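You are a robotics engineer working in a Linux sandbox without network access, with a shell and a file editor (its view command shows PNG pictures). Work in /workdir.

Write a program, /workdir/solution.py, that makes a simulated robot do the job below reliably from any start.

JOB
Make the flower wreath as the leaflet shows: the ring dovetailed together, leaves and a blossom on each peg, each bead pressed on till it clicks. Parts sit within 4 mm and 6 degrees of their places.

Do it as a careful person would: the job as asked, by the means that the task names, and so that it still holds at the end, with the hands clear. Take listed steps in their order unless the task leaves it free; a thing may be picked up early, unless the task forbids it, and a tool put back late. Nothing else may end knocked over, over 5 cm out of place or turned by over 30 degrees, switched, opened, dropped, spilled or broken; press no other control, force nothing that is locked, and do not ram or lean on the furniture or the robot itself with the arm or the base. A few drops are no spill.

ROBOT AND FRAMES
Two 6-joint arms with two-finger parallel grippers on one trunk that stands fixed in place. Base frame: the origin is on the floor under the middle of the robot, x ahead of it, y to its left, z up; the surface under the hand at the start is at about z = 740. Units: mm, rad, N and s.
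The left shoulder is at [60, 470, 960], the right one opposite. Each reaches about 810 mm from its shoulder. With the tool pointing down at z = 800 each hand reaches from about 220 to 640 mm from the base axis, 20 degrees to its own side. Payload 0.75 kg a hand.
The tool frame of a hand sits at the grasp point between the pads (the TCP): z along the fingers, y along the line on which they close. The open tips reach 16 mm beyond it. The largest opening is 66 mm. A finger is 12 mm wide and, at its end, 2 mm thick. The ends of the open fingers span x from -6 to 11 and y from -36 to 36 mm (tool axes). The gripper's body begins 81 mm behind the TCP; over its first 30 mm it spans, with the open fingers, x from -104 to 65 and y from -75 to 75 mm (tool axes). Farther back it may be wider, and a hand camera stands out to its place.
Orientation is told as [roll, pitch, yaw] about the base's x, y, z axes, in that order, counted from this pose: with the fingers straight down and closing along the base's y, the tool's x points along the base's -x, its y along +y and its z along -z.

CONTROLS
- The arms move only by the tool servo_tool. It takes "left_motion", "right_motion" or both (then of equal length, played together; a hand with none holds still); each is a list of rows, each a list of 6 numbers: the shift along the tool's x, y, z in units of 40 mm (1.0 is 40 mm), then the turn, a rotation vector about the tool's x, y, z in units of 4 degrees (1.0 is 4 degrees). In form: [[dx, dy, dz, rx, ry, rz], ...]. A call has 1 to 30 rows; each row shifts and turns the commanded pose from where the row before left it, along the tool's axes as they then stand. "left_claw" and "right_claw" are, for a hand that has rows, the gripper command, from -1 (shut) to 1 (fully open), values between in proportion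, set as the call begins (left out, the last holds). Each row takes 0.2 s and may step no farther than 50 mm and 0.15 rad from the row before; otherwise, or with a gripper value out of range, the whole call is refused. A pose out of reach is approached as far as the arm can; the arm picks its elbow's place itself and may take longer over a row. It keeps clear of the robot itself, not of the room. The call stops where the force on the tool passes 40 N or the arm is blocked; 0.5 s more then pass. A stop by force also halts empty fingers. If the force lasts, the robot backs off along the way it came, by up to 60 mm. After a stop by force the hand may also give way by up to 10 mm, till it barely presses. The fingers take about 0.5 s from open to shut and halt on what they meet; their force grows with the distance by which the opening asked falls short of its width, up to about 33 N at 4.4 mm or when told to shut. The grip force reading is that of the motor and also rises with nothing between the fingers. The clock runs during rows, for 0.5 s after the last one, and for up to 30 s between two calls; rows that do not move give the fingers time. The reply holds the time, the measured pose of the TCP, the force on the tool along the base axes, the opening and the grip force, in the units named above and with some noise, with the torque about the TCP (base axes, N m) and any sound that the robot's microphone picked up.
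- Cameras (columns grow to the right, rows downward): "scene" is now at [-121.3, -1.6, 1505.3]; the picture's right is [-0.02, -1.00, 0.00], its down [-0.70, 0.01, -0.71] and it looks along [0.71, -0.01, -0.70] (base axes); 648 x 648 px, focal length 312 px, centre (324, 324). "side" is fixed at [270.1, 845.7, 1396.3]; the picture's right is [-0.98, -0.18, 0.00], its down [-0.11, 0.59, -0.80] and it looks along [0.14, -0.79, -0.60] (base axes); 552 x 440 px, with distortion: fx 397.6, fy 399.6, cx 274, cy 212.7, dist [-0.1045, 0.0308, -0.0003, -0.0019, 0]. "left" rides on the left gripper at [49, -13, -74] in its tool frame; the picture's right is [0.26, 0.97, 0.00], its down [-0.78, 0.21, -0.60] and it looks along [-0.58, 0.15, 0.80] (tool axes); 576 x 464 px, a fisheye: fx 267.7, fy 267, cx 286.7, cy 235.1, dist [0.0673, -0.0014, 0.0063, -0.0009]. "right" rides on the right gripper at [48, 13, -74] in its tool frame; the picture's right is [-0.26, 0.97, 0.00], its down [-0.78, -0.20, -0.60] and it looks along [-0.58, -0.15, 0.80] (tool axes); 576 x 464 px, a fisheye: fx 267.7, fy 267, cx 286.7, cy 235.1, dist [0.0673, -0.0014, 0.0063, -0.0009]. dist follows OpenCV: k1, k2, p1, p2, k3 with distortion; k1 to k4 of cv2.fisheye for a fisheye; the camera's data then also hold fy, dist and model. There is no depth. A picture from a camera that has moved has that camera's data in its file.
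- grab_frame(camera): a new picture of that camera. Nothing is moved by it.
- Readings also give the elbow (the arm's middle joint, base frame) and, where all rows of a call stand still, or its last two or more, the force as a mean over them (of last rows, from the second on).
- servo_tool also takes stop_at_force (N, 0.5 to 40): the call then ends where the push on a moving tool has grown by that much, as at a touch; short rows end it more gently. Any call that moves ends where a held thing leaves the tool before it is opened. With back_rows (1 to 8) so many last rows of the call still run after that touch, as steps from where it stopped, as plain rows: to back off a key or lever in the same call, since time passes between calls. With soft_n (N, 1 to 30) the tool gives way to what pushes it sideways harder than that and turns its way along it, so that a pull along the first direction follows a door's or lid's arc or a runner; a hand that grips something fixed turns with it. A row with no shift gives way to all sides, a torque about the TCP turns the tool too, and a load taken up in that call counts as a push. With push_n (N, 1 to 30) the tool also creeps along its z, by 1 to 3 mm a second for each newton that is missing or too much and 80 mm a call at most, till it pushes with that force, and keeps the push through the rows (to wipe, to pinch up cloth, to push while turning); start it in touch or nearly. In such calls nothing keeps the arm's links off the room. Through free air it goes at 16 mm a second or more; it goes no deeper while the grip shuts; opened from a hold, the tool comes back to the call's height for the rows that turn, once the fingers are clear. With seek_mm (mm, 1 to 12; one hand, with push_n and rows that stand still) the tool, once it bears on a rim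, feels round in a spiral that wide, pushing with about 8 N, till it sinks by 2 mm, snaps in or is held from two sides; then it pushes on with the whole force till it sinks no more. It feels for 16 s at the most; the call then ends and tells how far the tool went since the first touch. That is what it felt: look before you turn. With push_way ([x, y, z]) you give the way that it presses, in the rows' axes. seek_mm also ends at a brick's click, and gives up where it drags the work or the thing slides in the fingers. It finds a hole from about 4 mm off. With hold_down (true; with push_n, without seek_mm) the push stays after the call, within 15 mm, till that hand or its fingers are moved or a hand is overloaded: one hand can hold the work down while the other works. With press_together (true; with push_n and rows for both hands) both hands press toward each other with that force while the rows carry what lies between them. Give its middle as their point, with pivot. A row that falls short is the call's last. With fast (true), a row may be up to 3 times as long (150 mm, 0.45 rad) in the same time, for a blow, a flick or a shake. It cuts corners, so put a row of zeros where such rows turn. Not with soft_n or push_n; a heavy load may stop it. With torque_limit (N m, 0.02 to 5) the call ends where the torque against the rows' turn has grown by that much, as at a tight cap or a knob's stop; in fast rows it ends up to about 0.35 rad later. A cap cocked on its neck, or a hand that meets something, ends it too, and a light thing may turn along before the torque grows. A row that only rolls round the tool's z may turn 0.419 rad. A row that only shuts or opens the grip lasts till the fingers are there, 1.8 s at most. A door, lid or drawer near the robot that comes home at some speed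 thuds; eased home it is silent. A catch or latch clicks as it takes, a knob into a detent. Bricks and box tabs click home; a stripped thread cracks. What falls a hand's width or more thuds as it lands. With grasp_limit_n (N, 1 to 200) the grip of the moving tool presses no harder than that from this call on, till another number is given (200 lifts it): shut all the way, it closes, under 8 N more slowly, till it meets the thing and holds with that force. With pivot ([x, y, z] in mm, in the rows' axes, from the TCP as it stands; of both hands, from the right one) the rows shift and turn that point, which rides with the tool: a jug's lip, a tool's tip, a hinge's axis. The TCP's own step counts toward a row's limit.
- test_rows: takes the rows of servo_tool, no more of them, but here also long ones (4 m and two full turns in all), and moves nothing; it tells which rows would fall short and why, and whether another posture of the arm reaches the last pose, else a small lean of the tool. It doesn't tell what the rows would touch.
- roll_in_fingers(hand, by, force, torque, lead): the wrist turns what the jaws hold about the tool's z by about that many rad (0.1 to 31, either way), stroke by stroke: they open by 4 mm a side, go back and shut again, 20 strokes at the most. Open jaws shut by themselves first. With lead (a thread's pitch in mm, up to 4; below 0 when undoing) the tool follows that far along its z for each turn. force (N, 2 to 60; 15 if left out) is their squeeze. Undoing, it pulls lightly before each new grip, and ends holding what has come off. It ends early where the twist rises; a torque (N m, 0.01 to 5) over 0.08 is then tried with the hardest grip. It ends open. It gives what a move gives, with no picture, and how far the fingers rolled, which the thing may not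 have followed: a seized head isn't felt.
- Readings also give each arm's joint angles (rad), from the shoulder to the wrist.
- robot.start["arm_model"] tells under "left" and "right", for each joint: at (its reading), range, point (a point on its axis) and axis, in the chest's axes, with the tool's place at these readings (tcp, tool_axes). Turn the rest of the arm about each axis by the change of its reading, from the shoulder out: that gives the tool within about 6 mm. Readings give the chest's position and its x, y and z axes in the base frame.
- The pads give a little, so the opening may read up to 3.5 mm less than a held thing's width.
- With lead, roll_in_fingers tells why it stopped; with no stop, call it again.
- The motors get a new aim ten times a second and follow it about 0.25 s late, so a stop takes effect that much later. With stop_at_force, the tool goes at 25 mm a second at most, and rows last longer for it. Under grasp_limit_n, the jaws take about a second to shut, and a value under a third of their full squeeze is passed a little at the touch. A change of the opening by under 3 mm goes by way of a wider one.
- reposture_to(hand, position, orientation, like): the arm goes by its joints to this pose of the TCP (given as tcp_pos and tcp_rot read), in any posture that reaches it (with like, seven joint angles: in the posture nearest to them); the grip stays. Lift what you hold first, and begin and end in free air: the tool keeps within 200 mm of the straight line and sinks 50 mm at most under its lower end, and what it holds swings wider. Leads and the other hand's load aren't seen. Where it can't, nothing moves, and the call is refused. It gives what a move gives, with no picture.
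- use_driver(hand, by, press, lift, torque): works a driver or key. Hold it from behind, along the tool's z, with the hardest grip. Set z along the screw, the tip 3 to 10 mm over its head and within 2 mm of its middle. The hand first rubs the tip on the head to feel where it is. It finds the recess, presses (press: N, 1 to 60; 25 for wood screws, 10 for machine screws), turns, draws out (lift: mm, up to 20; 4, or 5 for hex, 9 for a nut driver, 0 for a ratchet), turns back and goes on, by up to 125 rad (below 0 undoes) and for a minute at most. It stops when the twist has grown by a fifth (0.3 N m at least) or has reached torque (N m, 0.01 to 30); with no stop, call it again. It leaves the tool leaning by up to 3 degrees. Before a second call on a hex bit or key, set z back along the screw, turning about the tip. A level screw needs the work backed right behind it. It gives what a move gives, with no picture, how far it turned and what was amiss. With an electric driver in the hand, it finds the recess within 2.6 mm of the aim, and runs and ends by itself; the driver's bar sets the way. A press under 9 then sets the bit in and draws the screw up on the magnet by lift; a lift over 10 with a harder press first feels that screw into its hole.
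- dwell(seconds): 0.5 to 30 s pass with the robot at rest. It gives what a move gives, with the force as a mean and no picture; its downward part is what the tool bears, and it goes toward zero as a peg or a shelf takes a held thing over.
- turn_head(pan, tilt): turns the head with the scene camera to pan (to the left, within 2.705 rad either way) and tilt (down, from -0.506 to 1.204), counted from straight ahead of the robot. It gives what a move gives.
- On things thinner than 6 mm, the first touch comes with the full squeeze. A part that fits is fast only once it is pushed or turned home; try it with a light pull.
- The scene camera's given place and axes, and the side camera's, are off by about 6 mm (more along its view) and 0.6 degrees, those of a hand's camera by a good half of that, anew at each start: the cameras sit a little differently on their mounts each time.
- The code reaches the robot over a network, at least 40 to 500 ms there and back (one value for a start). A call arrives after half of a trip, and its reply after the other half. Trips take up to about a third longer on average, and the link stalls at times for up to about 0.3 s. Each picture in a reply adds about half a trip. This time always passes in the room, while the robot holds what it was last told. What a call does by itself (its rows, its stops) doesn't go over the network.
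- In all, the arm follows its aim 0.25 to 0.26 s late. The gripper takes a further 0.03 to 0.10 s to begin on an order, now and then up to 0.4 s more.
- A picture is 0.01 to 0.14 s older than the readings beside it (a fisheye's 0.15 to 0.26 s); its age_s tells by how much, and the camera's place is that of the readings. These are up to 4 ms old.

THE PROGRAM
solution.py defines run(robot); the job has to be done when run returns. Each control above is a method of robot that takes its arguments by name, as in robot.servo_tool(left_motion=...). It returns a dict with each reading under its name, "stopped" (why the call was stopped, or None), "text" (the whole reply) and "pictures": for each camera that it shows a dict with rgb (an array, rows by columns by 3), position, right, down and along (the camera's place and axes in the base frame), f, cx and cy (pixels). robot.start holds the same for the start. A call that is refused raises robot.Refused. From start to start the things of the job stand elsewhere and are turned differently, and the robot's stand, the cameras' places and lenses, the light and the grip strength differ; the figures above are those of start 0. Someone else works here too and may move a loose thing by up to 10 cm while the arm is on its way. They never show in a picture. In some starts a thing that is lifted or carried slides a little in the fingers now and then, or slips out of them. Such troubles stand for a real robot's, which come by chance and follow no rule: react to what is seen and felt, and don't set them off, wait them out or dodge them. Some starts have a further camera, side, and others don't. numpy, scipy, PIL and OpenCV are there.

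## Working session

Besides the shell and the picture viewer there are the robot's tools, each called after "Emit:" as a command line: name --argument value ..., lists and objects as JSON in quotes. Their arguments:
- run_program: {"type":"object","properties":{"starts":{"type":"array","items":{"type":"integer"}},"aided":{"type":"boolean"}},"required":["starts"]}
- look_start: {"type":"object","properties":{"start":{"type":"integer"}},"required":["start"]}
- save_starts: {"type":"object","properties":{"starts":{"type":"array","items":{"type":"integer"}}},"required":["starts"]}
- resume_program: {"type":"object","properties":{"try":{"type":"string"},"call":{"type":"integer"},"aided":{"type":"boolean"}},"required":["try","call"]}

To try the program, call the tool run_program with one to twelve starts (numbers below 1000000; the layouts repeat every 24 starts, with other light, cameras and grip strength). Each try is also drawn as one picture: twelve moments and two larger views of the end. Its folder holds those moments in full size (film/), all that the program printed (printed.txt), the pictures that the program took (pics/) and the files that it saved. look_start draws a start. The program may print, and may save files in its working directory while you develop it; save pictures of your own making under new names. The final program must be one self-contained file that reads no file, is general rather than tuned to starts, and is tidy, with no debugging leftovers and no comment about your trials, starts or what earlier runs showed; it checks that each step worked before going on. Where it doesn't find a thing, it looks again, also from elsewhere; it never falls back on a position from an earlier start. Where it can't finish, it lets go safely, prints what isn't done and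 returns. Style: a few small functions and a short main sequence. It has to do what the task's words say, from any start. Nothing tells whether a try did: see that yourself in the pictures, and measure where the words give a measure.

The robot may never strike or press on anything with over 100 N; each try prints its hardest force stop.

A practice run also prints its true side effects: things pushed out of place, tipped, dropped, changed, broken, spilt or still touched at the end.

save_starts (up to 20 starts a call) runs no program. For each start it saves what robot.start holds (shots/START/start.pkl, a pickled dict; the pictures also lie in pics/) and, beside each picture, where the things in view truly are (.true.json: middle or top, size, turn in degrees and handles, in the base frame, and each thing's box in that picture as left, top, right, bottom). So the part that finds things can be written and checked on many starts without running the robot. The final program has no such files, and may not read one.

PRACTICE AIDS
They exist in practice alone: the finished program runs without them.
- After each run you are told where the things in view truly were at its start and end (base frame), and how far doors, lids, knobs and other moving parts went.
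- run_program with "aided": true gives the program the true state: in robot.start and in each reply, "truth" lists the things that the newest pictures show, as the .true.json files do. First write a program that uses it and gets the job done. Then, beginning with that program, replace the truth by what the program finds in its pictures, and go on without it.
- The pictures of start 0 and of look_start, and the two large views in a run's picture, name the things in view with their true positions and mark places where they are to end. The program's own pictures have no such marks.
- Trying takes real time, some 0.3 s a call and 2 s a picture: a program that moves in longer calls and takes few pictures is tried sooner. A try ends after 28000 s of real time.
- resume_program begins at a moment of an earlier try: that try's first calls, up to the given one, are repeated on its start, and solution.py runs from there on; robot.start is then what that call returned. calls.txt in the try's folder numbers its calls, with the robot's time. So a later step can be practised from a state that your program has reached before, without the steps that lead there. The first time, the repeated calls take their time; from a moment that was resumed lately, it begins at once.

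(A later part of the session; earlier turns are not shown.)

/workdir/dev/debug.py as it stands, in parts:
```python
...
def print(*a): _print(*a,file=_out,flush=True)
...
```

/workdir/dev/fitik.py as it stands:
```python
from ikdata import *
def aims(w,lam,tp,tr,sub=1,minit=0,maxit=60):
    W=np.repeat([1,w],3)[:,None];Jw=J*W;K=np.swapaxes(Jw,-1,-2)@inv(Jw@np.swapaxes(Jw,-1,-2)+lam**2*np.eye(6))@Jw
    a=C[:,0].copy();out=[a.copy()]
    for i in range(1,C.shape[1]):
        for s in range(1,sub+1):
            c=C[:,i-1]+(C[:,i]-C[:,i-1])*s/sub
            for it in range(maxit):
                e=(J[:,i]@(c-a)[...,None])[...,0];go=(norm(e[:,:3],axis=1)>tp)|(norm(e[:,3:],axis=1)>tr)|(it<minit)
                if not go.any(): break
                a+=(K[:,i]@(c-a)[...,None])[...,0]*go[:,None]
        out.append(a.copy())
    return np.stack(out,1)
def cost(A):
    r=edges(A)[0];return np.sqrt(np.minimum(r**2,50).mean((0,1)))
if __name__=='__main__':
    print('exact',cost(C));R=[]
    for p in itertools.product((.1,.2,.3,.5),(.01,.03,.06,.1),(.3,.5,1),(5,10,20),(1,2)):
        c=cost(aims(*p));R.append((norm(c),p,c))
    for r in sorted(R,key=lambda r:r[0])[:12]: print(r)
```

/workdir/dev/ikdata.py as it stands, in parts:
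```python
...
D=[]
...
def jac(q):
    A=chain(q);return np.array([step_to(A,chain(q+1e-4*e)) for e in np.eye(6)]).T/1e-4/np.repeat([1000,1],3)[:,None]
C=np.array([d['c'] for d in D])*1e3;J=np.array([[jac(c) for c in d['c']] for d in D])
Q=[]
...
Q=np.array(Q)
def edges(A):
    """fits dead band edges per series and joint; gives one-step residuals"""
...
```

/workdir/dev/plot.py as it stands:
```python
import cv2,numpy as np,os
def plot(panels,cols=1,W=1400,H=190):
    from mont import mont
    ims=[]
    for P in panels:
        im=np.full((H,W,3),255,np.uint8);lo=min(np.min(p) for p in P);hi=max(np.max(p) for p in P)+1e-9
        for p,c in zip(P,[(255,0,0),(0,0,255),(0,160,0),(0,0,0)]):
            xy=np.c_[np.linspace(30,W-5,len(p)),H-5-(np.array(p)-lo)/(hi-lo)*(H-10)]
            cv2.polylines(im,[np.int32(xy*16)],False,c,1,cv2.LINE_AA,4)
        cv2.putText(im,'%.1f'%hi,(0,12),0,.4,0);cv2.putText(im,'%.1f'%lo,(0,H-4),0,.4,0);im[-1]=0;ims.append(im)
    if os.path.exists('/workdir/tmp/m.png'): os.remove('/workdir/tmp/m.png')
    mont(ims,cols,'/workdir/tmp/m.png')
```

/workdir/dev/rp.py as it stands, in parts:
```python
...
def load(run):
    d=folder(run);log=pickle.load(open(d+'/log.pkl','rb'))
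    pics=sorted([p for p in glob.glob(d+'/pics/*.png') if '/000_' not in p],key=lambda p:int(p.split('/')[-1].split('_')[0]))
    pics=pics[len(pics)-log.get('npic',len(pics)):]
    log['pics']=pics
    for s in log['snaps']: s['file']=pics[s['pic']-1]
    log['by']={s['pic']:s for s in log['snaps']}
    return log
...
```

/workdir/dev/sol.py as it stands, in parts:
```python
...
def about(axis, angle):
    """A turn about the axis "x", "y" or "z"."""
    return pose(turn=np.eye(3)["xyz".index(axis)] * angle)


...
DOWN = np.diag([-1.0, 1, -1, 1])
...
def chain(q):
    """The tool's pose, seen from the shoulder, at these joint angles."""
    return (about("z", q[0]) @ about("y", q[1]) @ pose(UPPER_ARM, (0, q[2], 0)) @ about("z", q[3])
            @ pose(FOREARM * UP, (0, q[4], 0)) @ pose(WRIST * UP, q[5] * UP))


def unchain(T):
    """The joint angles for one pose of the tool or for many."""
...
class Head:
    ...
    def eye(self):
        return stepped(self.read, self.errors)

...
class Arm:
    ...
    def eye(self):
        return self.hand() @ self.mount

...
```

```bash
cd /workdir && cat > dev/a.py <<'E'
from ikdata import *
np.set_printoptions(precision=0,suppress=True,linewidth=200)
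g=lambda a:' '.join('%4.0f'%x for x in a)
n=2
for i in list(range(16,24))+list(range(108,128)):
    print(i,'dc',g(C[n,i]-C[n,i-1]),'| cart',g(J[n,i]@(C[n,i]-C[n,i-1])),'| dq',g(Q[n,i]-Q[n,i-1]),'| lead',g(C[n,i]-Q[n,i]),'| %.2f'%(D[n]['t'][i]-D[n]['t'][i-1]))
r,lo,hi=edges(C)
for a,b,c in zip(lo,hi,r): print(g(a),'|',g(b),'|',g(c.std(0)*10))
E
python3 dev/a.py
```

```text
16 dc    4    8    7   -2   -5   -2 | cart    0    2    7   -7    8   -6 | dq    0   -0    1    0   -6    2 | lead    5   -8   -6   -3   -3   -0 | 1.00
17 dc    3   11    3   -8   -7   -1 | cart    1    0    7   -1   11   -4 | dq    2    2    9   -2  -12   -3 | lead    5    1  -12   -9    1    2 | 0.90
18 dc    1    5    5    2    1    2 | cart    1    2    4   -9    5    2 | dq    3    4   12   -5   -7    3 | lead    3    3  -20   -2    9    1 | 0.90
19 dc    1   -5    0    3    2   -0 | cart   -1    1   -3    0   -4   -1 | dq    1   -0    1   -0   -1    1 | lead    3   -2  -21    1   12   -1 | 1.00
20 dc    1  -10    6    4    1   -7 | cart   -1    2   -4   -0   -5   -8 | dq    1    0    0    7    4   -4 | lead    3  -12  -15   -2    9   -3 | 0.90
21 dc    7   -9    1    8   12   -7 | cart   -4    5   -5   -8   -3  -13 | dq    7    0   -0    6   13   -7 | lead    4  -22  -14   -0    8   -3 | 1.00
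22 dc   -6   -9   10   14   11  -16 | cart    3    3   -2  -19   -4   -7 | dq    0    0    0    8   16  -13 | lead   -3  -31   -4    6    4   -6 | 0.90
23 dc   -4   21    0    0    3  -14 | cart    4    0   12  -19   15   -8 | dq   -4   -0    3    5    4  -15 | lead   -3   -9   -6    1    3   -5 | 1.00
108 dc    6    0   23  -14  -15  -12 | cart    1    3    7    1   17  -20 | dq    1    1   14   -9   -5  -12 | lead    5   -6   -0   -4   -8   -1 | 1.10
109 dc    1   19   10    1  -13   16 | cart    1    2   13  -13    9   16 | dq    1   16   13   -1  -17    7 | lead    5   -3   -4   -2   -4    7 | 0.90
110 dc    1    0    2    0   -1    1 | cart   -0    1    1   -0    0   -0 | dq    0    1    3    0   -3    0 | lead    6   -3   -5   -2   -2    8 | 1.00
111 dc    0    0    0    0    0    0 | cart    0    0    0    0    0    0 | dq    0    0    0    0   -0    0 | lead    6   -4   -5   -2   -1    8 | 0.90
112 dc    4   10   -2    7  -10    1 | cart   -4    1    5   -2   -7   -1 | dq    7   11    0   -0   -6    8 | lead    2   -5   -7    5   -6    1 | 1.00
113 dc    0   -7    0    8   -4    7 | cart   -2   -0   -4    4  -13    8 | dq   -0    0    0   13   -2    6 | lead    3  -12   -8   -0   -8    2 | 1.00
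114 dc    0   -7   -7    8    0   16 | cart   -3   -1   -6    6  -15   17 | dq    0    1   -5    7   -2   14 | lead    2  -21  -10    1   -6    4 | 1.00
115 dc   -0  -18  -19    7   15    7 | cart   -4   -1  -15   12  -18    6 | dq   -0   -1  -11    5    5    9 | lead    2  -38  -18    3    5    2 | 1.00
116 dc   -6  -20    0    0   15    9 | cart    3   -1  -11    4   -3   15 | dq   -3  -18    2    1    2    9 | lead   -1  -40  -19    2   18    3 | 1.00
117 dc    0    0   -2    0    2   -2 | cart   -0   -0   -1   -0    0   -3 | dq    0   -0   -1   -1    3    2 | lead   -2  -40  -21    3   17   -1 | 0.90
118 dc   -7    0   -0    0    0    0 | cart    3   -3   -0    0   -0    7 | dq   -8   -0    0    0    2   -4 | lead   -1  -40  -21    2   15    2 | 0.90
119 dc    0    0    0    0    0    0 | cart    0    0    0    0    0    0 | dq   -0   -1    0   -0    0   -0 | lead   -1  -39  -21    2   15    3 | 1.00
120 dc    0    1    0    3    0   -0 | cart   -0    0    1   -3   -2    0 | dq   -0   -0   -0   -0    0   -0 | lead   -1  -37  -21    5   15    2 | 1.00
121 dc    6    0    0    0    0   -4 | cart   -3    2    0   -0    0  -10 | dq    0    0   -1    5    4   -3 | lead    5  -38  -20   -0   11    1 | 0.90
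122 dc    0    0    0    0   -6    0 | cart   -1   -1    0    5   -4   -0 | dq    2    0   -7   -0    3    1 | lead    3  -38  -13    0    2   -0 | 1.00
123 dc    0    0   -3    0   -3    0 | cart   -1   -1   -1    5   -4   -0 | dq    0   -1   -2   -0    0    0 | lead    3  -37  -14    0   -1   -1 | 0.90
124 dc    0    0    0    0   -3    0 | cart   -0   -0    0    2   -2   -0 | dq   -0    0   -5    0    1   -1 | lead    3  -37   -8    0   -5    0 | 1.00
125 dc    0   25   -5    0   -2    0 | cart    1    0   12  -14   11    1 | dq    0   -1    1   -0   -5    0 | lead    3  -11  -14    0   -1    0 | 0.90
126 dc    0    5    0    0  -16  -15 | cart   -1   -2    3    8   -6  -14 | dq   -0    1   -2    1  -15  -14 | lead    3   -7  -12   -0   -2   -0 | 1.20
127 dc    0    9    0    8    0    0 | cart   -0    1    5  -12   -0    2 | dq   -0    3    1    7   -3   -0 | lead    3   -1  -13    0    1    0 | 1.00
  -3  -49  -14   -7   -4   -4 |    3   -5   -2   -1    5    2 |    6   29   55   16   44   23
  -3  -50   -9   -3   -4   -2 |    3  -11    2    1    3    3 |    7   28   86   16   58   21
  -2  -47  -18   -4   -4   -3 |    4   -3   -6    3   11    5 |    8   16   34   19   34   19
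  -3  -53   -8   -4   -3   -4 |    3  -11    4    2    3    3 |    7   16   30   19   30   17
  -2  -45  -19   -5   -2   -3 |    4   -4   -5    1    8    2 |    9   18   25   15   28   19
  -4  -51  -14   -1   -4   -3 |    3   -9    4    3    5    3 |    9   15   29   16   27   19
  -2  -43  -14   -3   -4   -3 |    3   -4   -2    3    5    3 |    8   12   16   17   21   24
  -5  -46  -13   -6   -3   -5 |    2   -8    4    1    4    2 |    9   13   21   19   19   26
  -3  -60   -9   -3   -9   -5 |    3  -10   14    4    4    3 |    8   33   86   15   60   19
  -3  -56   -9   -4   -8   -3 |    3   -9    3    2    3    5 |    9   30   74   17   48   20
  -2  -52   -5   -5   -5   -1 |    4  -12    6    2    2    7 |    8   15   34   17   34   20
  -2  -54   -5   -4   -7   -3 |    3   -8    2    3    2    6 |    8   15   35   17   35   20
  -3  -52   -4   -2   -8   -3 |    4  -11    7    4   -0    6 |    7   15   30   14   26   21
  -1  -54   -9   -8   -4    0 |    4   -8    4   -3    4    7 |    8   14   34   18   31   23
  -3  -50   -3   -6   -8   -2 |    3  -11   12   -0   -0    4 |    8   13   25   22   22   23
  -3  -48   -4   -2   -6   -0 |    4   -9    6    4    3    7 |    9   17   22   18   23   21
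```

```bash
cd /workdir && cat > dev/a.py <<'E'
from fitik import *
rng=np.random.default_rng(0);R=[]
for i in range(2500):
    w=np.exp(rng.uniform(np.log(.02),0));p=(w,w*np.exp(rng.uniform(-2,1)),np.exp(rng.uniform(-3,1)),np.exp(rng.uniform(1,4.5)),int(rng.integers(1,3)),int(rng.integers(2)))
    c=cost(aims(*p,maxit=30));R.append((norm(c),np.array(p),c))
np.set_printoptions(precision=3)
for r in sorted(R,key=lambda r:r[0])[:12]: print('%.2f'%r[0],*r[1:])
E
time python3 dev/a.py
```

```text
5.68 [0.283 0.047 0.079 2.992 1.    0.   ] [0.795 1.837 3.343 1.724 3.137 2.079]
5.69 [0.296 0.068 0.082 2.773 2.    0.   ] [0.794 1.84  3.344 1.724 3.141 2.082]
5.69 [ 0.238  0.063  0.057 47.541  2.     1.   ] [0.796 1.84  3.342 1.726 3.142 2.086]
5.69 [ 0.277  0.114  0.06  79.419  1.     1.   ] [0.795 1.84  3.343 1.724 3.145 2.085]
5.69 [0.488 0.13  0.071 8.913 1.    1.   ] [0.796 1.839 3.341 1.728 3.145 2.087]
5.69 [0.186 0.027 0.055 3.718 2.    0.   ] [0.797 1.834 3.346 1.726 3.146 2.084]
5.69 [0.215 0.052 0.06  9.    2.    0.   ] [0.794 1.837 3.343 1.722 3.138 2.103]
5.69 [0.242 0.044 0.081 3.034 1.    1.   ] [0.794 1.841 3.348 1.723 3.146 2.082]
5.69 [0.314 0.096 0.058 7.493 1.    0.   ] [0.795 1.837 3.341 1.725 3.146 2.094]
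5.69 [0.226 0.059 0.059 3.763 1.    1.   ] [0.795 1.843 3.342 1.726 3.145 2.087]
5.69 [0.293 0.089 0.063 3.071 2.    1.   ] [0.796 1.84  3.344 1.726 3.144 2.088]
5.69 [ 0.329  0.082  0.057 24.498  2.     1.   ] [0.797 1.838 3.344 1.727 3.145 2.087]
real	1m26.458s
user	1m26.331s
sys	0m0.032s
```

```bash
cd /workdir && cat > dev/a.py <<'E'
from ikdata import *
g=lambda a:' '.join('%5.2f'%x for x in a)
for grp in ([0,1,8,9],[2,3,10,11],[6,7,14,15]):
  for k in range(6):
    X=[];Y=[]
    for m,n in enumerate(grp):
        dq=np.diff(Q[n],axis=0);dc=np.diff(C[n],axis=0);L=(C-Q)[n]
        for i in range(5,131):
            if abs(dq[i,k])>(1 if k==0 else 2): X.append(np.r_[dc[i],dc[i-1],np.sign(dq[i,k]),np.eye(4)[m]]);Y.append(L[i+1,k])
    X=np.array(X);Y=np.array(Y);w=np.linalg.lstsq(X,Y,rcond=None)[0];w0=np.linalg.lstsq(X[:,12:],Y,rcond=None)[0]
    print(k+1,g(w[:6]),'|',g(w[6:12]),'|',g(w[12:]),'| %.2f -> %.2f'%((Y-X[:,12:]@w0).std(),(Y-X@w).std()),len(Y))
  print()
E
time python3 dev/a.py
```

```text
1  0.19  0.02  0.00 -0.01 -0.03 -0.03 |  0.03  0.00 -0.02 -0.03 -0.01  0.03 |  1.74  0.03  0.52 -0.23  0.29 | 1.17 -> 1.01 132
2  0.04  0.66  0.10 -0.04 -0.18 -0.03 | -0.39  0.29  0.06 -0.17  0.22  0.02 | 10.73 -26.21 -28.82 -35.61 -30.31 | 10.49 -> 7.85 185
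3  0.28 -0.09  0.34  0.04 -0.14 -0.04 |  0.21 -0.13  0.08  0.00 -0.30  0.02 | -4.20 -8.36 -5.71  1.87 -1.71 | 9.54 -> 8.77 336
4 -0.05  0.00  0.01  0.23  0.05 -0.01 |  0.02  0.02  0.03 -0.04 -0.06 -0.04 |  0.58 -4.03 -1.44 -0.14 -1.63 | 2.23 -> 1.87 168
5 -0.25  0.06  0.09  0.00  0.48  0.03 | -0.13  0.05  0.02 -0.11  0.26 -0.05 | -3.06 -0.36  0.32 -3.38 -1.81 | 6.28 -> 5.47 297
6  0.07 -0.01 -0.04  0.01 -0.02  0.27 | -0.05 -0.01 -0.01 -0.00 -0.02  0.10 |  0.39 -0.84  0.54 -0.30  0.77 | 2.83 -> 2.47 219

1  0.19 -0.01  0.01 -0.05 -0.00  0.00 |  0.09 -0.01  0.01 -0.05 -0.01 -0.04 |  1.69  0.98  0.13  0.98  0.94 | 1.29 -> 1.13 127
2 -0.25  0.26  0.01  0.01  0.05 -0.00 |  0.13  0.15 -0.00 -0.00 -0.02  0.13 | 16.87 -23.01 -31.73 -31.75 -30.11 | 4.23 -> 3.51 113
3  0.00  0.02  0.31  0.01 -0.04 -0.02 |  0.04 -0.12  0.14  0.10  0.06  0.05 | -0.39 -11.86 -2.34  0.84 -1.28 | 4.92 -> 4.07 225
4 -0.03  0.00 -0.02  0.22  0.03  0.00 |  0.00 -0.03  0.02  0.03 -0.01  0.08 |  0.65 -0.44 -0.59 -1.96 -0.54 | 2.36 -> 2.09 181
5 -0.08  0.01  0.06  0.03  0.47  0.00 | -0.07  0.06  0.05  0.04  0.21  0.04 | -1.27  1.56 -0.59 -1.22 -3.05 | 4.23 -> 3.34 250
6  0.06 -0.01  0.03 -0.06 -0.02  0.30 | -0.16 -0.00  0.04 -0.07  0.01  0.12 |  0.06  1.08 -0.21  2.32  1.86 | 2.63 -> 2.11 176

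1  0.25  0.00 -0.01 -0.01 -0.01  0.04 |  0.09 -0.01  0.01 -0.03 -0.05 -0.01 |  1.59  0.29 -1.52 -0.37  0.81 | 1.46 -> 1.25 149
2 -0.03  0.14 -0.02  0.02  0.00  0.01 |  0.00 -0.03  0.03 -0.04  0.06 -0.03 | 17.59 -23.20 -26.80 -31.00 -27.58 | 2.54 -> 2.21 150
3  0.13 -0.04  0.18  0.09  0.01 -0.04 | -0.22 -0.03  0.06 -0.01 -0.07 -0.03 |  3.79 -7.93 -5.13  4.00  0.58 | 3.33 -> 2.92 195
4  0.02  0.02 -0.01  0.28 -0.01  0.00 | -0.02 -0.03 -0.02  0.07  0.06 -0.06 |  0.06 -0.47 -2.77 -2.98  1.13 | 2.40 -> 1.98 206
5  0.02  0.05  0.04  0.00  0.34  0.04 |  0.04 -0.01  0.01 -0.08  0.21 -0.03 | -0.01 -0.14  1.05 -4.44 -2.13 | 3.04 -> 2.28 171
6  0.10 -0.00 -0.04 -0.04  0.04  0.35 | -0.10 -0.00  0.03 -0.02 -0.13  0.19 | -0.74  0.48 -1.90  1.42  3.62 | 3.26 -> 2.63 190

real	0m1.119s
user	0m1.194s
sys	0m0.020s
```

```bash
cd /workdir && cat > dev/a.py <<'E'
from fitik import *
from scipy.spatial.transform import Rotation as Ro
T=np.array([[chain(c/1e3) for c in cc] for cc in C]).reshape(-1,4,4)
def back(R,p=None):
    U=T.copy();U[:,:3,:3]=R
    if p is not None: U[:,:3,3]=p
    return unchain(U).reshape(C.shape)*1e3
D3=DOWN[:3,:3];rd=lambda x,s:np.round(x/s)*s
print(cost(C))
for s in (.01,radians(.5),radians(.4),.005):
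  for nm,f_,g_ in [('euler',lambda r:r.as_euler('xyz'),lambda x:Ro.from_euler('xyz',x)),('rotvec',lambda r:r.as_rotvec(),Ro.from_rotvec),('quat',lambda r:r.as_quat(),Ro.from_quat)]:
    R=g_(rd(f_(Ro.from_matrix(T[:,:3,:3]@D3)),s)).as_matrix()@D3
    print('%.4f'%s,nm,cost(back(R)),cost(back(R,rd(T[:,:3,3],1))))
print(cost(back(T[:,:3,:3],rd(T[:,:3,3],1))))
E
time python3 dev/a.py
```

```text
[0.8  1.83 3.35 1.73 3.15 2.09]
0.0100 euler [0.96 2.17 3.72 2.39 3.6  2.68] [0.99 2.19 3.77 2.39 3.6  2.68]
0.0100 rotvec [0.93 2.11 3.67 2.31 3.52 2.68] [0.96 2.12 3.68 2.31 3.53 2.68]
0.0100 quat [1.29 2.51 4.   2.87 3.72 3.14] [1.29 2.52 4.01 2.87 3.71 3.15]
0.0087 euler [0.91 2.12 3.69 2.27 3.5  2.6 ] [0.95 2.17 3.69 2.27 3.49 2.62]
0.0087 rotvec [0.92 2.04 3.58 2.23 3.46 2.62] [0.95 2.09 3.64 2.23 3.47 2.62]
0.0087 quat [1.16 2.47 3.85 2.81 3.67 3.02] [1.18 2.45 3.87 2.82 3.67 3.03]
0.0070 euler [0.9  2.06 3.61 2.11 3.45 2.4 ] [0.94 2.09 3.65 2.11 3.45 2.43]
0.0070 rotvec [0.86 1.97 3.53 2.06 3.38 2.48] [0.89 2.05 3.61 2.06 3.41 2.49]
0.0070 quat [1.04 2.3  3.84 2.64 3.6  2.97] [1.06 2.33 3.83 2.64 3.6  2.99]
0.0050 euler [0.84 1.91 3.49 1.96 3.31 2.27] [0.87 1.95 3.57 1.96 3.31 2.28]
0.0050 rotvec [0.83 1.93 3.52 1.93 3.33 2.31] [0.86 1.99 3.57 1.93 3.32 2.31]
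0.0050 quat [0.97 2.04 3.65 2.45 3.45 2.7 ] [1.01 2.08 3.71 2.45 3.48 2.72]
[0.84 1.89 3.47 1.73 3.17 2.1 ]
real	0m1.443s
user	0m1.567s
sys	0m0.040s
```

```bash
cd /workdir && cat > dev/a.py <<'E'
from fitik import *
from scipy.spatial.transform import Rotation as Ro
from plot import plot
T=np.array([[chain(c/1e3) for c in cc] for cc in C]);R=T[...,:3,:3];D3=DOWN[:3,:3]
L=C-Q;L-=L.mean(1,keepdims=True)
r=Ro.from_matrix(R.reshape(-1,3,3)@D3)
X=np.c_[r.as_euler('xyz'),r.as_quat(),R.reshape(-1,9),T[...,:3,3].reshape(-1,3)/200].reshape(16,132,-1);nm='r p y qx qy qz qw 00 01 02 10 11 12 20 21 22 X Y Z'.split()
S=np.exp(np.linspace(np.log(.002),np.log(.03),400));P=[]
for k in range(X.shape[2]):
    pw=np.array([(abs((np.exp(2j*pi*X[:,:,k,None]/s)*(L/L.std(1,keepdims=True))).sum(1))**2/132).mean(0) for s in S])
    P.append([pw[:,2],pw[:,3],pw[:,4],pw[:,5]]);b=pw[:,2:].mean(1).argmax();print(nm[k],'%.4f'%S[b],pw[b])
plot(P[:3]+P[-3:],2,700,200)
print([[round(float((L[:,:-d,k]*L[:,d:,k]).mean()/L[...,k].var()),2) for d in (1,2,3,5,8)] for k in range(6)])
E
time python3 dev/a.py
```

```text
r 0.0300 [1.86 4.5  2.74 2.71 1.8  1.65]
p 0.0300 [2.45 2.8  1.61 2.84 2.46 2.83]
y 0.0201 [2.87 3.   2.24 2.61 2.66 2.12]
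qx 0.0300 [3.13 5.52 3.44 4.08 2.86 2.59]
qy 0.0300 [2.44 3.15 3.71 2.69 3.98 2.39]
qz 0.0265 [5.89 6.35 3.42 3.49 3.62 2.54]
qw 0.0095 [4.52 2.89 3.51 2.91 3.01 2.54]
00 0.0224 [3.08 3.5  3.62 1.82 2.66 2.58]
01 0.0208 [2.53 2.93 3.2  3.36 2.21 3.94]
02 0.0175 [1.33 1.36 2.11 2.02 1.95 2.36]
10 0.0229 [3.59 4.89 3.66 2.84 2.6  2.9 ]
11 0.0251 [4.58 4.78 3.75 2.76 2.83 2.57]
12 0.0300 [3.16 1.54 2.79 1.84 2.92 3.09]
20 0.0300 [2.5  3.08 1.47 3.28 2.58 2.68]
21 0.0300 [1.87 4.38 2.38 3.15 1.74 1.99]
22 0.0034 [2.55 1.77 4.24 1.84 2.76 2.75]
X 0.0226 [2.23 1.77 1.92 2.33 2.02 1.95]
Y 0.0227 [2.49 3.06 2.64 2.17 2.23 2.43]
Z 0.0257 [1.44 1.27 1.51 2.11 1.43 2.88]
[[0.81, 0.65, 0.5, 0.28, 0.05], [0.91, 0.81, 0.69, 0.45, 0.13], [0.65, 0.43, 0.33, 0.13, 0.01], [0.62, 0.43, 0.32, 0.14, -0.0], [0.59, 0.34, 0.24, 0.11, 0.01], [0.6, 0.39, 0.26, 0.1, -0.04]]
real	0m2.772s
user	0m2.932s
sys	0m0.032s
```

View /workdir/tmp/m.png

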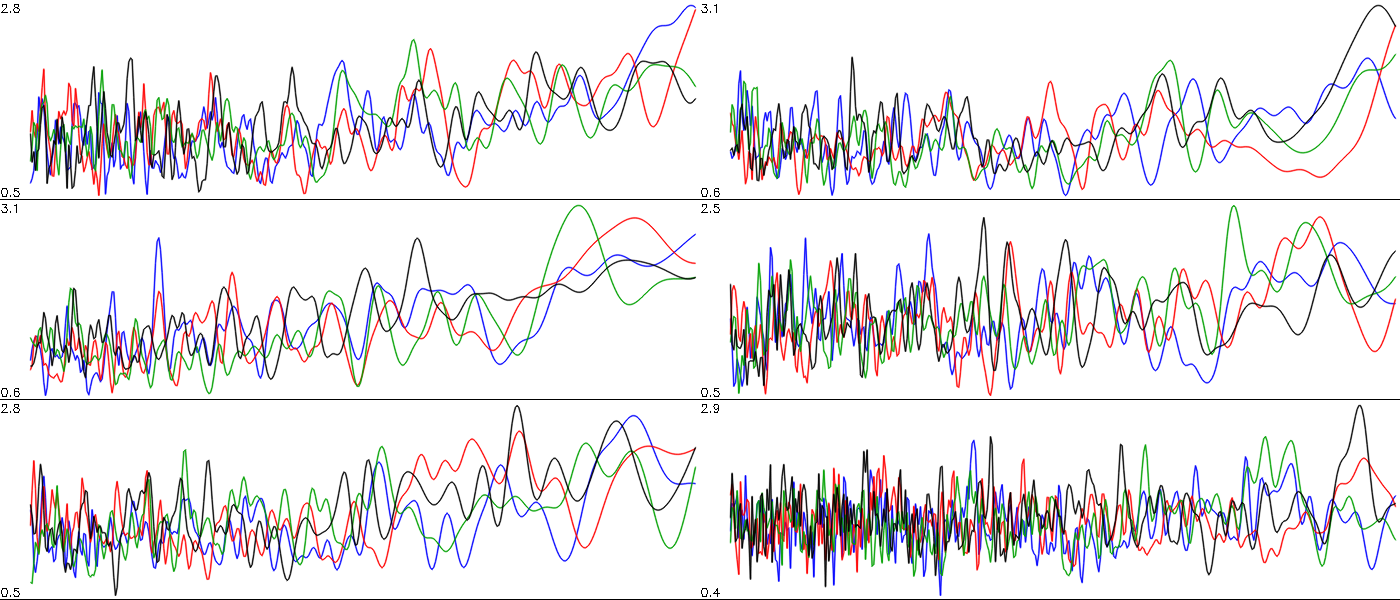

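```bash
cd /workdir && cat > dev/a.py <<'E'
from fitik import *
s=pickle.load(open('shots/3/start.pkl','rb'));print(s['arm_model']['left'])
g=lambda a:' '.join('%4.0f'%x for x in a)
from scipy.spatial.transform import Rotation as Ro
n=8
for i in range(20,60):
    print(i,'dc',g(C[n,i]-C[n,i-1]),'| cart',g(J[n,i]@(C[n,i]-C[n,i-1])),'| dq',g(Q[n,i]-Q[n,i-1]),'| lead',g(C[n,i]-Q[n,i]),'| pitch %4.0f'%((C[n,i]-C[n,0])@(0,1,1,0,1,0)))
E
time python3 dev/a.py
```

```text
{'at': [0.89483, 0.24853, 0.0, 1.47341, 0.00157, 1.43169, 0.89413], 'range': [[-3.05433, 3.05433], [-1.81514, 1.22173], [0.0, 0.0], [0.03491, 3.10669], [-3.05433, 3.05433], [-1.8326, 2.19911], [-3.05433, 3.05433]], 'point': [[60.0, 470.0, -48.0], [60.0, 470.0, 0.0], [60.0, 470.0, 0.0], [142.3, 367.4, 276.1], [266.0, 213.2, 246.0], [327.9, 136.1, 230.9], [326.9, 136.9, 126.2]], 'axis': [[0.0, 0.0, -1.0], [0.7801, 0.6257, 0.0], [0.0, 0.0, 0.0], [0.7801, 0.6257, 0.0], [-0.6186, 0.7712, 0.1507], [0.7799, 0.6259, -0.0016], [0.0088, -0.0085, 0.9999]], 'slides': [False, False, False, False, False, False, False], 'tcp': [326.2, 137.7, 31.2], 'tool_axes': [[-1.0, -0.0004, 0.008], [-0.0003, 1.0, 0.0085], [-0.008, 0.0085, -0.9999]]}
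20 dc    5   -6    6    2    7   -8 | cart    4    2   -1    3    7  -13 | dq    5   -2    0    0    9   -6 | lead    2  -50   -7    3    3   -2 | pitch  -81
21 dc   -1    0    2    0    5   -7 | cart    1   -1    1    4    6   -5 | dq    1   -1   -4    0    7   -2 | lead    0  -49   -1    3    1   -7 | pitch  -74
22 dc    0    4    0    0    0  -14 | cart   -0   -0    3    2    4  -14 | dq    0   -1    7   -0   -0  -12 | lead   -0  -43   -8    3    2   -9 | pitch  -69
23 dc    0    0    0    0    0   -9 | cart    0    0   -0    0   -0   -9 | dq    0    1  -10   -0    9  -12 | lead   -1  -44    2    3   -7   -5 | pitch  -69
24 dc   -1    0    4    1    3    2 | cart    1   -1    1    3    7    3 | dq   -0   -2   12    0   -8   -2 | lead   -1  -42   -7    4    5   -1 | pitch  -62
25 dc    0    0   14    7    0    0 | cart    2   -0    4    2   16    0 | dq    0   -1   14   11   -0    1 | lead   -1  -41   -6    1    5   -2 | pitch  -48
26 dc   -4    7   11    6    2    8 | cart    1   -3    7    6   19   12 | dq   -1   -1   17    1    1    1 | lead   -4  -33  -13    5    5    5 | pitch  -28
27 dc   -6    0    0    0    0    0 | cart   -2   -3   -0   -1   -0    6 | dq   -6    1   -6    5    6    0 | lead   -4  -33   -7    0   -1    5 | pitch  -28
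28 dc   -0    5    3    0    3    3 | cart    1   -1    4    6    9    4 | dq   -2   -2    7    0   -4    3 | lead   -2  -26  -12    0    6    5 | pitch  -18
29 dc   -0    4    1    3    0    1 | cart    0   -0    2    0    6    2 | dq   -1    2   -9    2    9    2 | lead   -2  -24   -1    1   -3    4 | pitch  -13
30 dc   -1   22    2   11   13   -9 | cart    3   -1   13   11   37   -8 | dq    0    2   15    7    2    1 | lead   -3   -4  -13    5    8   -6 | pitch   24
31 dc   -2   14    9   -5    2  -11 | cart   -0   -3   10   17   18   -6 | dq   -2   10    7    2    4  -11 | lead   -3   -0  -11   -2    7   -7 | pitch   49
32 dc    0    8    0   -3    0    0 | cart   -1   -1    5    7    5    1 | dq   -1   21  -10   -5   10   -5 | lead   -2  -13   -1    0   -4   -2 | pitch   58
33 dc   -1    1    5   -2   -1    2 | cart   -0   -1    2    3    3    4 | dq   -1    2   16    1   -9   -1 | lead   -3  -14  -12   -2    5    1 | pitch   62
34 dc    0    0    0    0    0    0 | cart    0    0    0    0    0    0 | dq   -0    1   -3    0    2   -0 | lead   -2  -15   -9   -2    3    1 | pitch   62
35 dc    0    3    1   -1    0    6 | cart   -0   -0    2    3    3    7 | dq   -1    0   -0   -0   -0    3 | lead   -2  -12   -8   -3    3    5 | pitch   67
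36 dc    0    0    0    0    0    0 | cart    0    0    0    0    0    0 | dq   -0   -0    0   -0    0   -0 | lead   -1  -12   -8   -3    2    5 | pitch   67
37 dc   -1  -18   17  -15   -1    8 | cart    0   -4   -5   11  -10   11 | dq    0   -1   10  -15   -1   12 | lead   -3  -29   -1   -3    2    0 | pitch   65
38 dc   -1   -1   -2   -1    0    0 | cart   -1   -0   -1   -1   -3    1 | dq   -2    0   -0   -0   -0   -0 | lead   -2  -30   -4   -3    2    1 | pitch   62
39 dc   -6  -18  -19   -9   14    9 | cart   -2   -3  -16   -7  -24   14 | dq   -3    2  -15  -10   15   10 | lead   -4  -49   -7   -2    1    1 | pitch   39
40 dc   -1    0    0    0    0    0 | cart   -0   -0   -0   -0    0    1 | dq   -0    0   -5   -1    3    1 | lead   -5  -49   -2   -1   -1   -1 | pitch   39
41 dc   -1   -2    0    0    0   -3 | cart   -0   -0   -1   -1   -2   -2 | dq   -2    0   -7   -0    6    0 | lead   -4  -51    5   -1   -7   -4 | pitch   37
42 dc    0    5  -19  -10    0    0 | cart   -3    0   -3    0  -17    1 | dq   -1    1  -18   -7    3   -1 | lead   -4  -47    3   -4  -10   -2 | pitch   23
43 dc   -1    1   -3   -2    1   -3 | cart   -1   -0   -1   -0   -3   -2 | dq   -0   -2    4   -5   -6   -1 | lead   -4  -45   -4   -1   -3   -4 | pitch   20
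44 dc    0    0  -11    0    0    0 | cart   -1    1   -3   -6   -9   -1 | dq   -0    1   -7    0   -2   -1 | lead   -4  -45   -8   -2   -1   -3 | pitch   10
45 dc   -1    0    0   -0    6    0 | cart    1   -1   -0    4    5    2 | dq   -4   -1    6    0   -6   -4 | lead   -1  -44  -14   -2   11    1 | pitch   16
46 dc    0    0    0   -6    0  -13 | cart   -1   -1    0    5   -3  -12 | dq    0   -0   -0   -4    2   -7 | lead   -1  -43  -14   -4    9   -6 | pitch   16
47 dc   -3    9    7   -7   -4    6 | cart   -2   -3    7   11    6   11 | dq   -0    0   -3  -10    4    2 | lead   -4  -35   -5   -1    0   -1 | pitch   27
48 dc    0    0    0    0    0    6 | cart    0   -0   -0    0   -0    6 | dq   -0   -0   -1   -0    1   -0 | lead   -3  -35   -4   -0   -1    5 | pitch   27
49 dc   -1   26   20    2    0   14 | cart    1   -2   20   25   39   18 | dq   -3    4   10    0    4   17 | lead   -2  -13    6    1   -4    2 | pitch   73
50 dc    1   23   -5    4    0    0 | cart   -0    1   12    8   17   -1 | dq    0   31  -11    2    8    1 | lead   -0  -20   12    3  -12    1 | pitch   92
51 dc    0    0    0    0    0    0 | cart    0    0    0    0    0    0 | dq    0    2   -2   -0    2    0 | lead   -0  -22   14    3  -14    1 | pitch   92
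52 dc    1   -3   -4    3   -0    3 | cart    0    1   -3   -6   -5    2 | dq   -0   -1    6    1   -8   -0 | lead    1  -25    5    5   -7    4 | pitch   84
53 dc    0    0    0    0    0    0 | cart    0    0    0    0    0    0 | dq    0    1   -2    0    1    0 | lead    0  -26    7    5   -8    4 | pitch   84
54 dc    0  -23  -11    0    0    0 | cart   -0    2  -16  -19  -27   -2 | dq   -0   -1    4    2   -7    3 | lead    0  -48   -8    3   -1    1 | pitch   51
55 dc    0    0    0    0    0    0 | cart    0    0    0    0    0    0 | dq    0   -1    0   -0    0   -0 | lead    0  -47   -8    3   -1    1 | pitch   51
56 dc    0    0   -2    0    0   -5 | cart   -0    0   -1   -1   -2   -5 | dq    0    1  -11    0    5    1 | lead    0  -48    1    3   -6   -5 | pitch   48
57 dc    4   16  -10   -6    0   -3 | cart   -1    2    6    9    2   -6 | dq    1    0   -1    0   -2   -2 | lead    4  -32   -8   -3   -4   -6 | pitch   55
58 dc    6    0  -17    0    4    0 | cart    1    4   -5   -6  -11   -7 | dq    7    0   -4   -2   -5   -4 | lead    3  -32  -22   -2    5   -2 | pitch   42
59 dc    5    0  -22    8   -5  -16 | cart   -1    6   -6  -20  -17  -24 | dq    4    3  -29    7    0  -17 | lead    4  -35  -15   -0    0   -1 | pitch   15
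real	0m1.125s
user	0m1.277s
sys	0m0.024s
```

```bash
cd /workdir
cat > dev/nsim.py <<'E'
from fitik import *
rng=np.random.default_rng(1)
class Sim:
    def __init__(s,q,draws=2,sr=2.6,sp=.15):
        s.q=q.copy();s.J=jac(q/1e3);s.Ji=inv(s.J);s.draws=draws;s.n=np.repeat([sp,sr],3)
        s.mid=np.array([0,-28,-4,0,0,0])+rng.normal(size=6)*(.4,1.5,1.5,.6,.8,.8);s.play=np.array([2.8,20,5.5,2,3,3.2])*rng.uniform(.88,1.12,6)
        s.aim=q+s.mid;s.c=s.aim.copy()
    def row(s,c):
        e=s.J@(c-s.aim)
        if norm(c-s.c)>0 and(norm(e[:3])>.5 or norm(e[3:])>8): s.aim=min((c+s.Ji@(rng.normal(size=6)*s.n) for _ in range(s.draws)),key=lambda a:norm(a-s.aim))
        s.c=c;a=np.round(s.aim/1.534)*1.534-s.mid;s.q=np.clip(s.q,a-s.play,a+s.play);s.q+=(a-s.q)*.03
        return s.q+s.Ji@(rng.normal(size=6)*np.repeat([.08,.6],3))
if __name__=='__main__':
  print(cost(C));import ikdata
  r,lo,hi=edges(C);print((hi-lo).mean(0)/2)
  for k in [(1,2.3,.15),(2,2.6,.15),(1,2.6,.25),(1,3,.25)]:
    for n in range(16):
        s=Sim(C[n,0],*k)
        for i in range(132): s.row(C[n,i]);ikdata.Q[n,i]=s.q+rng.normal(size=6)*.35
    r,lo,hi=edges(C);print(k,cost(C),(hi-lo).mean(0)/2)
E
python3 dev/nsim.py
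```

```text
[0.8  1.83 3.35 1.73 3.15 2.09]
[ 3.05 21.2   6.58  2.98  4.5   3.51]
(1, 2.3, 0.15) [0.78 1.47 2.96 1.84 2.9  2.08] [ 2.72 19.73  4.79  1.8   2.56  2.91]
(2, 2.6, 0.15) [0.81 1.4  2.62 1.93 2.69 2.02] [ 2.74 20.24  6.63  2.23  4.17  3.7 ]
(1, 2.6, 0.25) [0.84 1.7  3.45 2.04 3.4  2.1 ] [ 2.7  18.46  4.22  1.72  2.37  3.05]
(1, 3, 0.25) [0.91 1.84 3.47 2.37 3.69 2.37] [ 2.58 19.26  4.82  1.77  2.78  2.86]
```

```bash
cd /workdir && cat > dev/a.py <<'E'
from nsim import *
MID=np.array([0,-28,-4,0,0,0]);PLAY=np.array([2.9,20,6,2.3,3.7,3.4])
def trial(q0,pol,tol,sig,mu,tilt,tries=10):
    s=Sim(q0+rng.normal(size=6)*(2,0,4,3,4,4)+(0,-12,0,0,0,0),2,3,.15);R=(about('z',-q0[0]/1e3)@chain(q0/1e3))[:3,:3];Jb=np.kron(np.eye(2),R)@s.J
    q=s.row(s.c);W=np.array([1,1,1,1/tilt,1/tilt,1/25])[:,None]
    for n in range(tries):
        e=Jb@(q0-q);l=e-Jb[:,1]*e[2]/Jb[2,1] if pol=='B' else e
        if norm(l[:2])<tol: break
        if pol=='B':
            A=W*Jb;d=solve(A.T@A+np.diag(np.array(mu)**2),A.T@(W[:,0]*e));d[1]=0
        else: d=solve(Jb,e+(0,0,-e[2]*.7+.6,0,0,0))
        q=s.row(q+d+MID+PLAY*np.tanh(d/sig))
    e=Jb@(q0-q);h=-e[2]
    d=np.eye(6)[1]*(e[2]-3)/Jb[2,1] if pol=='B' else solve(Jb,(0,0,e[2]-3,0,0,0))
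    a=Jb@(s.q-q0);s.row(q+d+MID+PLAY*np.tanh(d/sig));b=Jb@(s.q-q0)
    p=a+(b-a)*np.clip(a[2]/(a[2]-b[2]),0,1)
    return p[0],p[1],n,h,norm(p[3:5])
for k in (0,2,4):
  q0=C[k,0].copy();q0[4]=1000
  print('j3',q0[2])
  for p in [('A',.5,.5,0,1),('B',.5,.5,[.05,0,.05,.05,.05,.01],40),('B',.5,1,[.05,0,.05,.05,.05,.01],40),('B',.5,1,[.3,0,.15,.05,.05,.01],40),('B',.5,1,[.05,0,.15,.1,.05,.01],40),('B',.35,1,[.3,0,.15,.05,.05,.01],40),('B',.5,2,[.3,0,.15,.05,.05,.01],40)]:
    r=np.array([trial(q0,*p) for _ in range(400)])
    print(p,'rms',np.sqrt((r[:,:2]**2).mean(0)),'P %.2f'%(abs(r[:,:2]).max(1)<.65).mean(),'n %.1f h %.1f+-%.1f tilt %.1f'%(r[:,2].mean(),r[:,3].mean(),r[:,3].std(),r[:,4].mean()))
E
python3 dev/a.py
```

```text
j3 632.4573982536681
('A', 0.5, 0.5, 0, 1) rms [0.38 0.41] P 0.82 n 2.0 h 5.4+-2.7 tilt 4.6
('B', 0.5, 0.5, [0.05, 0, 0.05, 0.05, 0.05, 0.01], 40) rms [0.35 0.4 ] P 0.85 n 2.4 h 8.3+-2.4 tilt 4.1
('B', 0.5, 1, [0.05, 0, 0.05, 0.05, 0.05, 0.01], 40) rms [0.35 0.43] P 0.83 n 2.3 h 8.5+-2.5 tilt 4.2
('B', 0.5, 1, [0.3, 0, 0.15, 0.05, 0.05, 0.01], 40) rms [0.36 0.44] P 0.79 n 2.1 h 8.2+-2.2 tilt 5.2
('B', 0.5, 1, [0.05, 0, 0.15, 0.1, 0.05, 0.01], 40) rms [0.37 0.43] P 0.83 n 2.1 h 8.3+-2.1 tilt 4.3
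('B', 0.35, 1, [0.3, 0, 0.15, 0.05, 0.05, 0.01], 40) rms [0.33 0.4 ] P 0.87 n 3.7 h 8.2+-2.5 tilt 5.4
('B', 0.5, 2, [0.3, 0, 0.15, 0.05, 0.05, 0.01], 40) rms [0.36 0.45] P 0.81 n 2.6 h 8.2+-1.9 tilt 5.2
j3 892.7618217566675
('A', 0.5, 0.5, 0, 1) rms [0.42 0.39] P 0.81 n 2.2 h 5.0+-2.3 tilt 4.5
('B', 0.5, 0.5, [0.05, 0, 0.05, 0.05, 0.05, 0.01], 40) rms [0.39 0.39] P 0.82 n 2.2 h 7.6+-1.5 tilt 4.1
('B', 0.5, 1, [0.05, 0, 0.05, 0.05, 0.05, 0.01], 40) rms [0.37 0.38] P 0.84 n 2.2 h 7.7+-1.6 tilt 4.3
('B', 0.5, 1, [0.3, 0, 0.15, 0.05, 0.05, 0.01], 40) rms [0.38 0.41] P 0.81 n 2.0 h 7.8+-1.3 tilt 5.2
('B', 0.5, 1, [0.05, 0, 0.15, 0.1, 0.05, 0.01], 40) rms [0.41 0.42] P 0.81 n 2.2 h 7.7+-1.2 tilt 4.3
('B', 0.35, 1, [0.3, 0, 0.15, 0.05, 0.05, 0.01], 40) rms [0.39 0.35] P 0.84 n 3.6 h 7.7+-1.5 tilt 5.3
('B', 0.5, 2, [0.3, 0, 0.15, 0.05, 0.05, 0.01], 40) rms [0.42 0.44] P 0.79 n 3.2 h 7.7+-1.5 tilt 5.3
j3 1145.5203032810982
('A', 0.5, 0.5, 0, 1) rms [0.44 0.37] P 0.81 n 2.4 h 4.5+-2.0 tilt 4.1
('B', 0.5, 0.5, [0.05, 0, 0.05, 0.05, 0.05, 0.01], 40) rms [0.42 0.36] P 0.84 n 2.3 h 7.2+-1.2 tilt 4.2
('B', 0.5, 1, [0.05, 0, 0.05, 0.05, 0.05, 0.01], 40) rms [0.39 0.38] P 0.84 n 1.9 h 7.1+-1.2 tilt 4.0
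('B', 0.5, 1, [0.3, 0, 0.15, 0.05, 0.05, 0.01], 40) rms [0.41 0.37] P 0.82 n 2.1 h 7.0+-1.1 tilt 5.0
('B', 0.5, 1, [0.05, 0, 0.15, 0.1, 0.05, 0.01], 40) rms [0.39 0.37] P 0.84 n 2.1 h 7.1+-1.1 tilt 4.3
('B', 0.35, 1, [0.3, 0, 0.15, 0.05, 0.05, 0.01], 40) rms [0.37 0.35] P 0.88 n 3.4 h 7.0+-1.2 tilt 5.0
('B', 0.5, 2, [0.3, 0, 0.15, 0.05, 0.05, 0.01], 40) rms [0.41 0.38] P 0.82 n 2.8 h 7.0+-1.1 tilt 5.4
```

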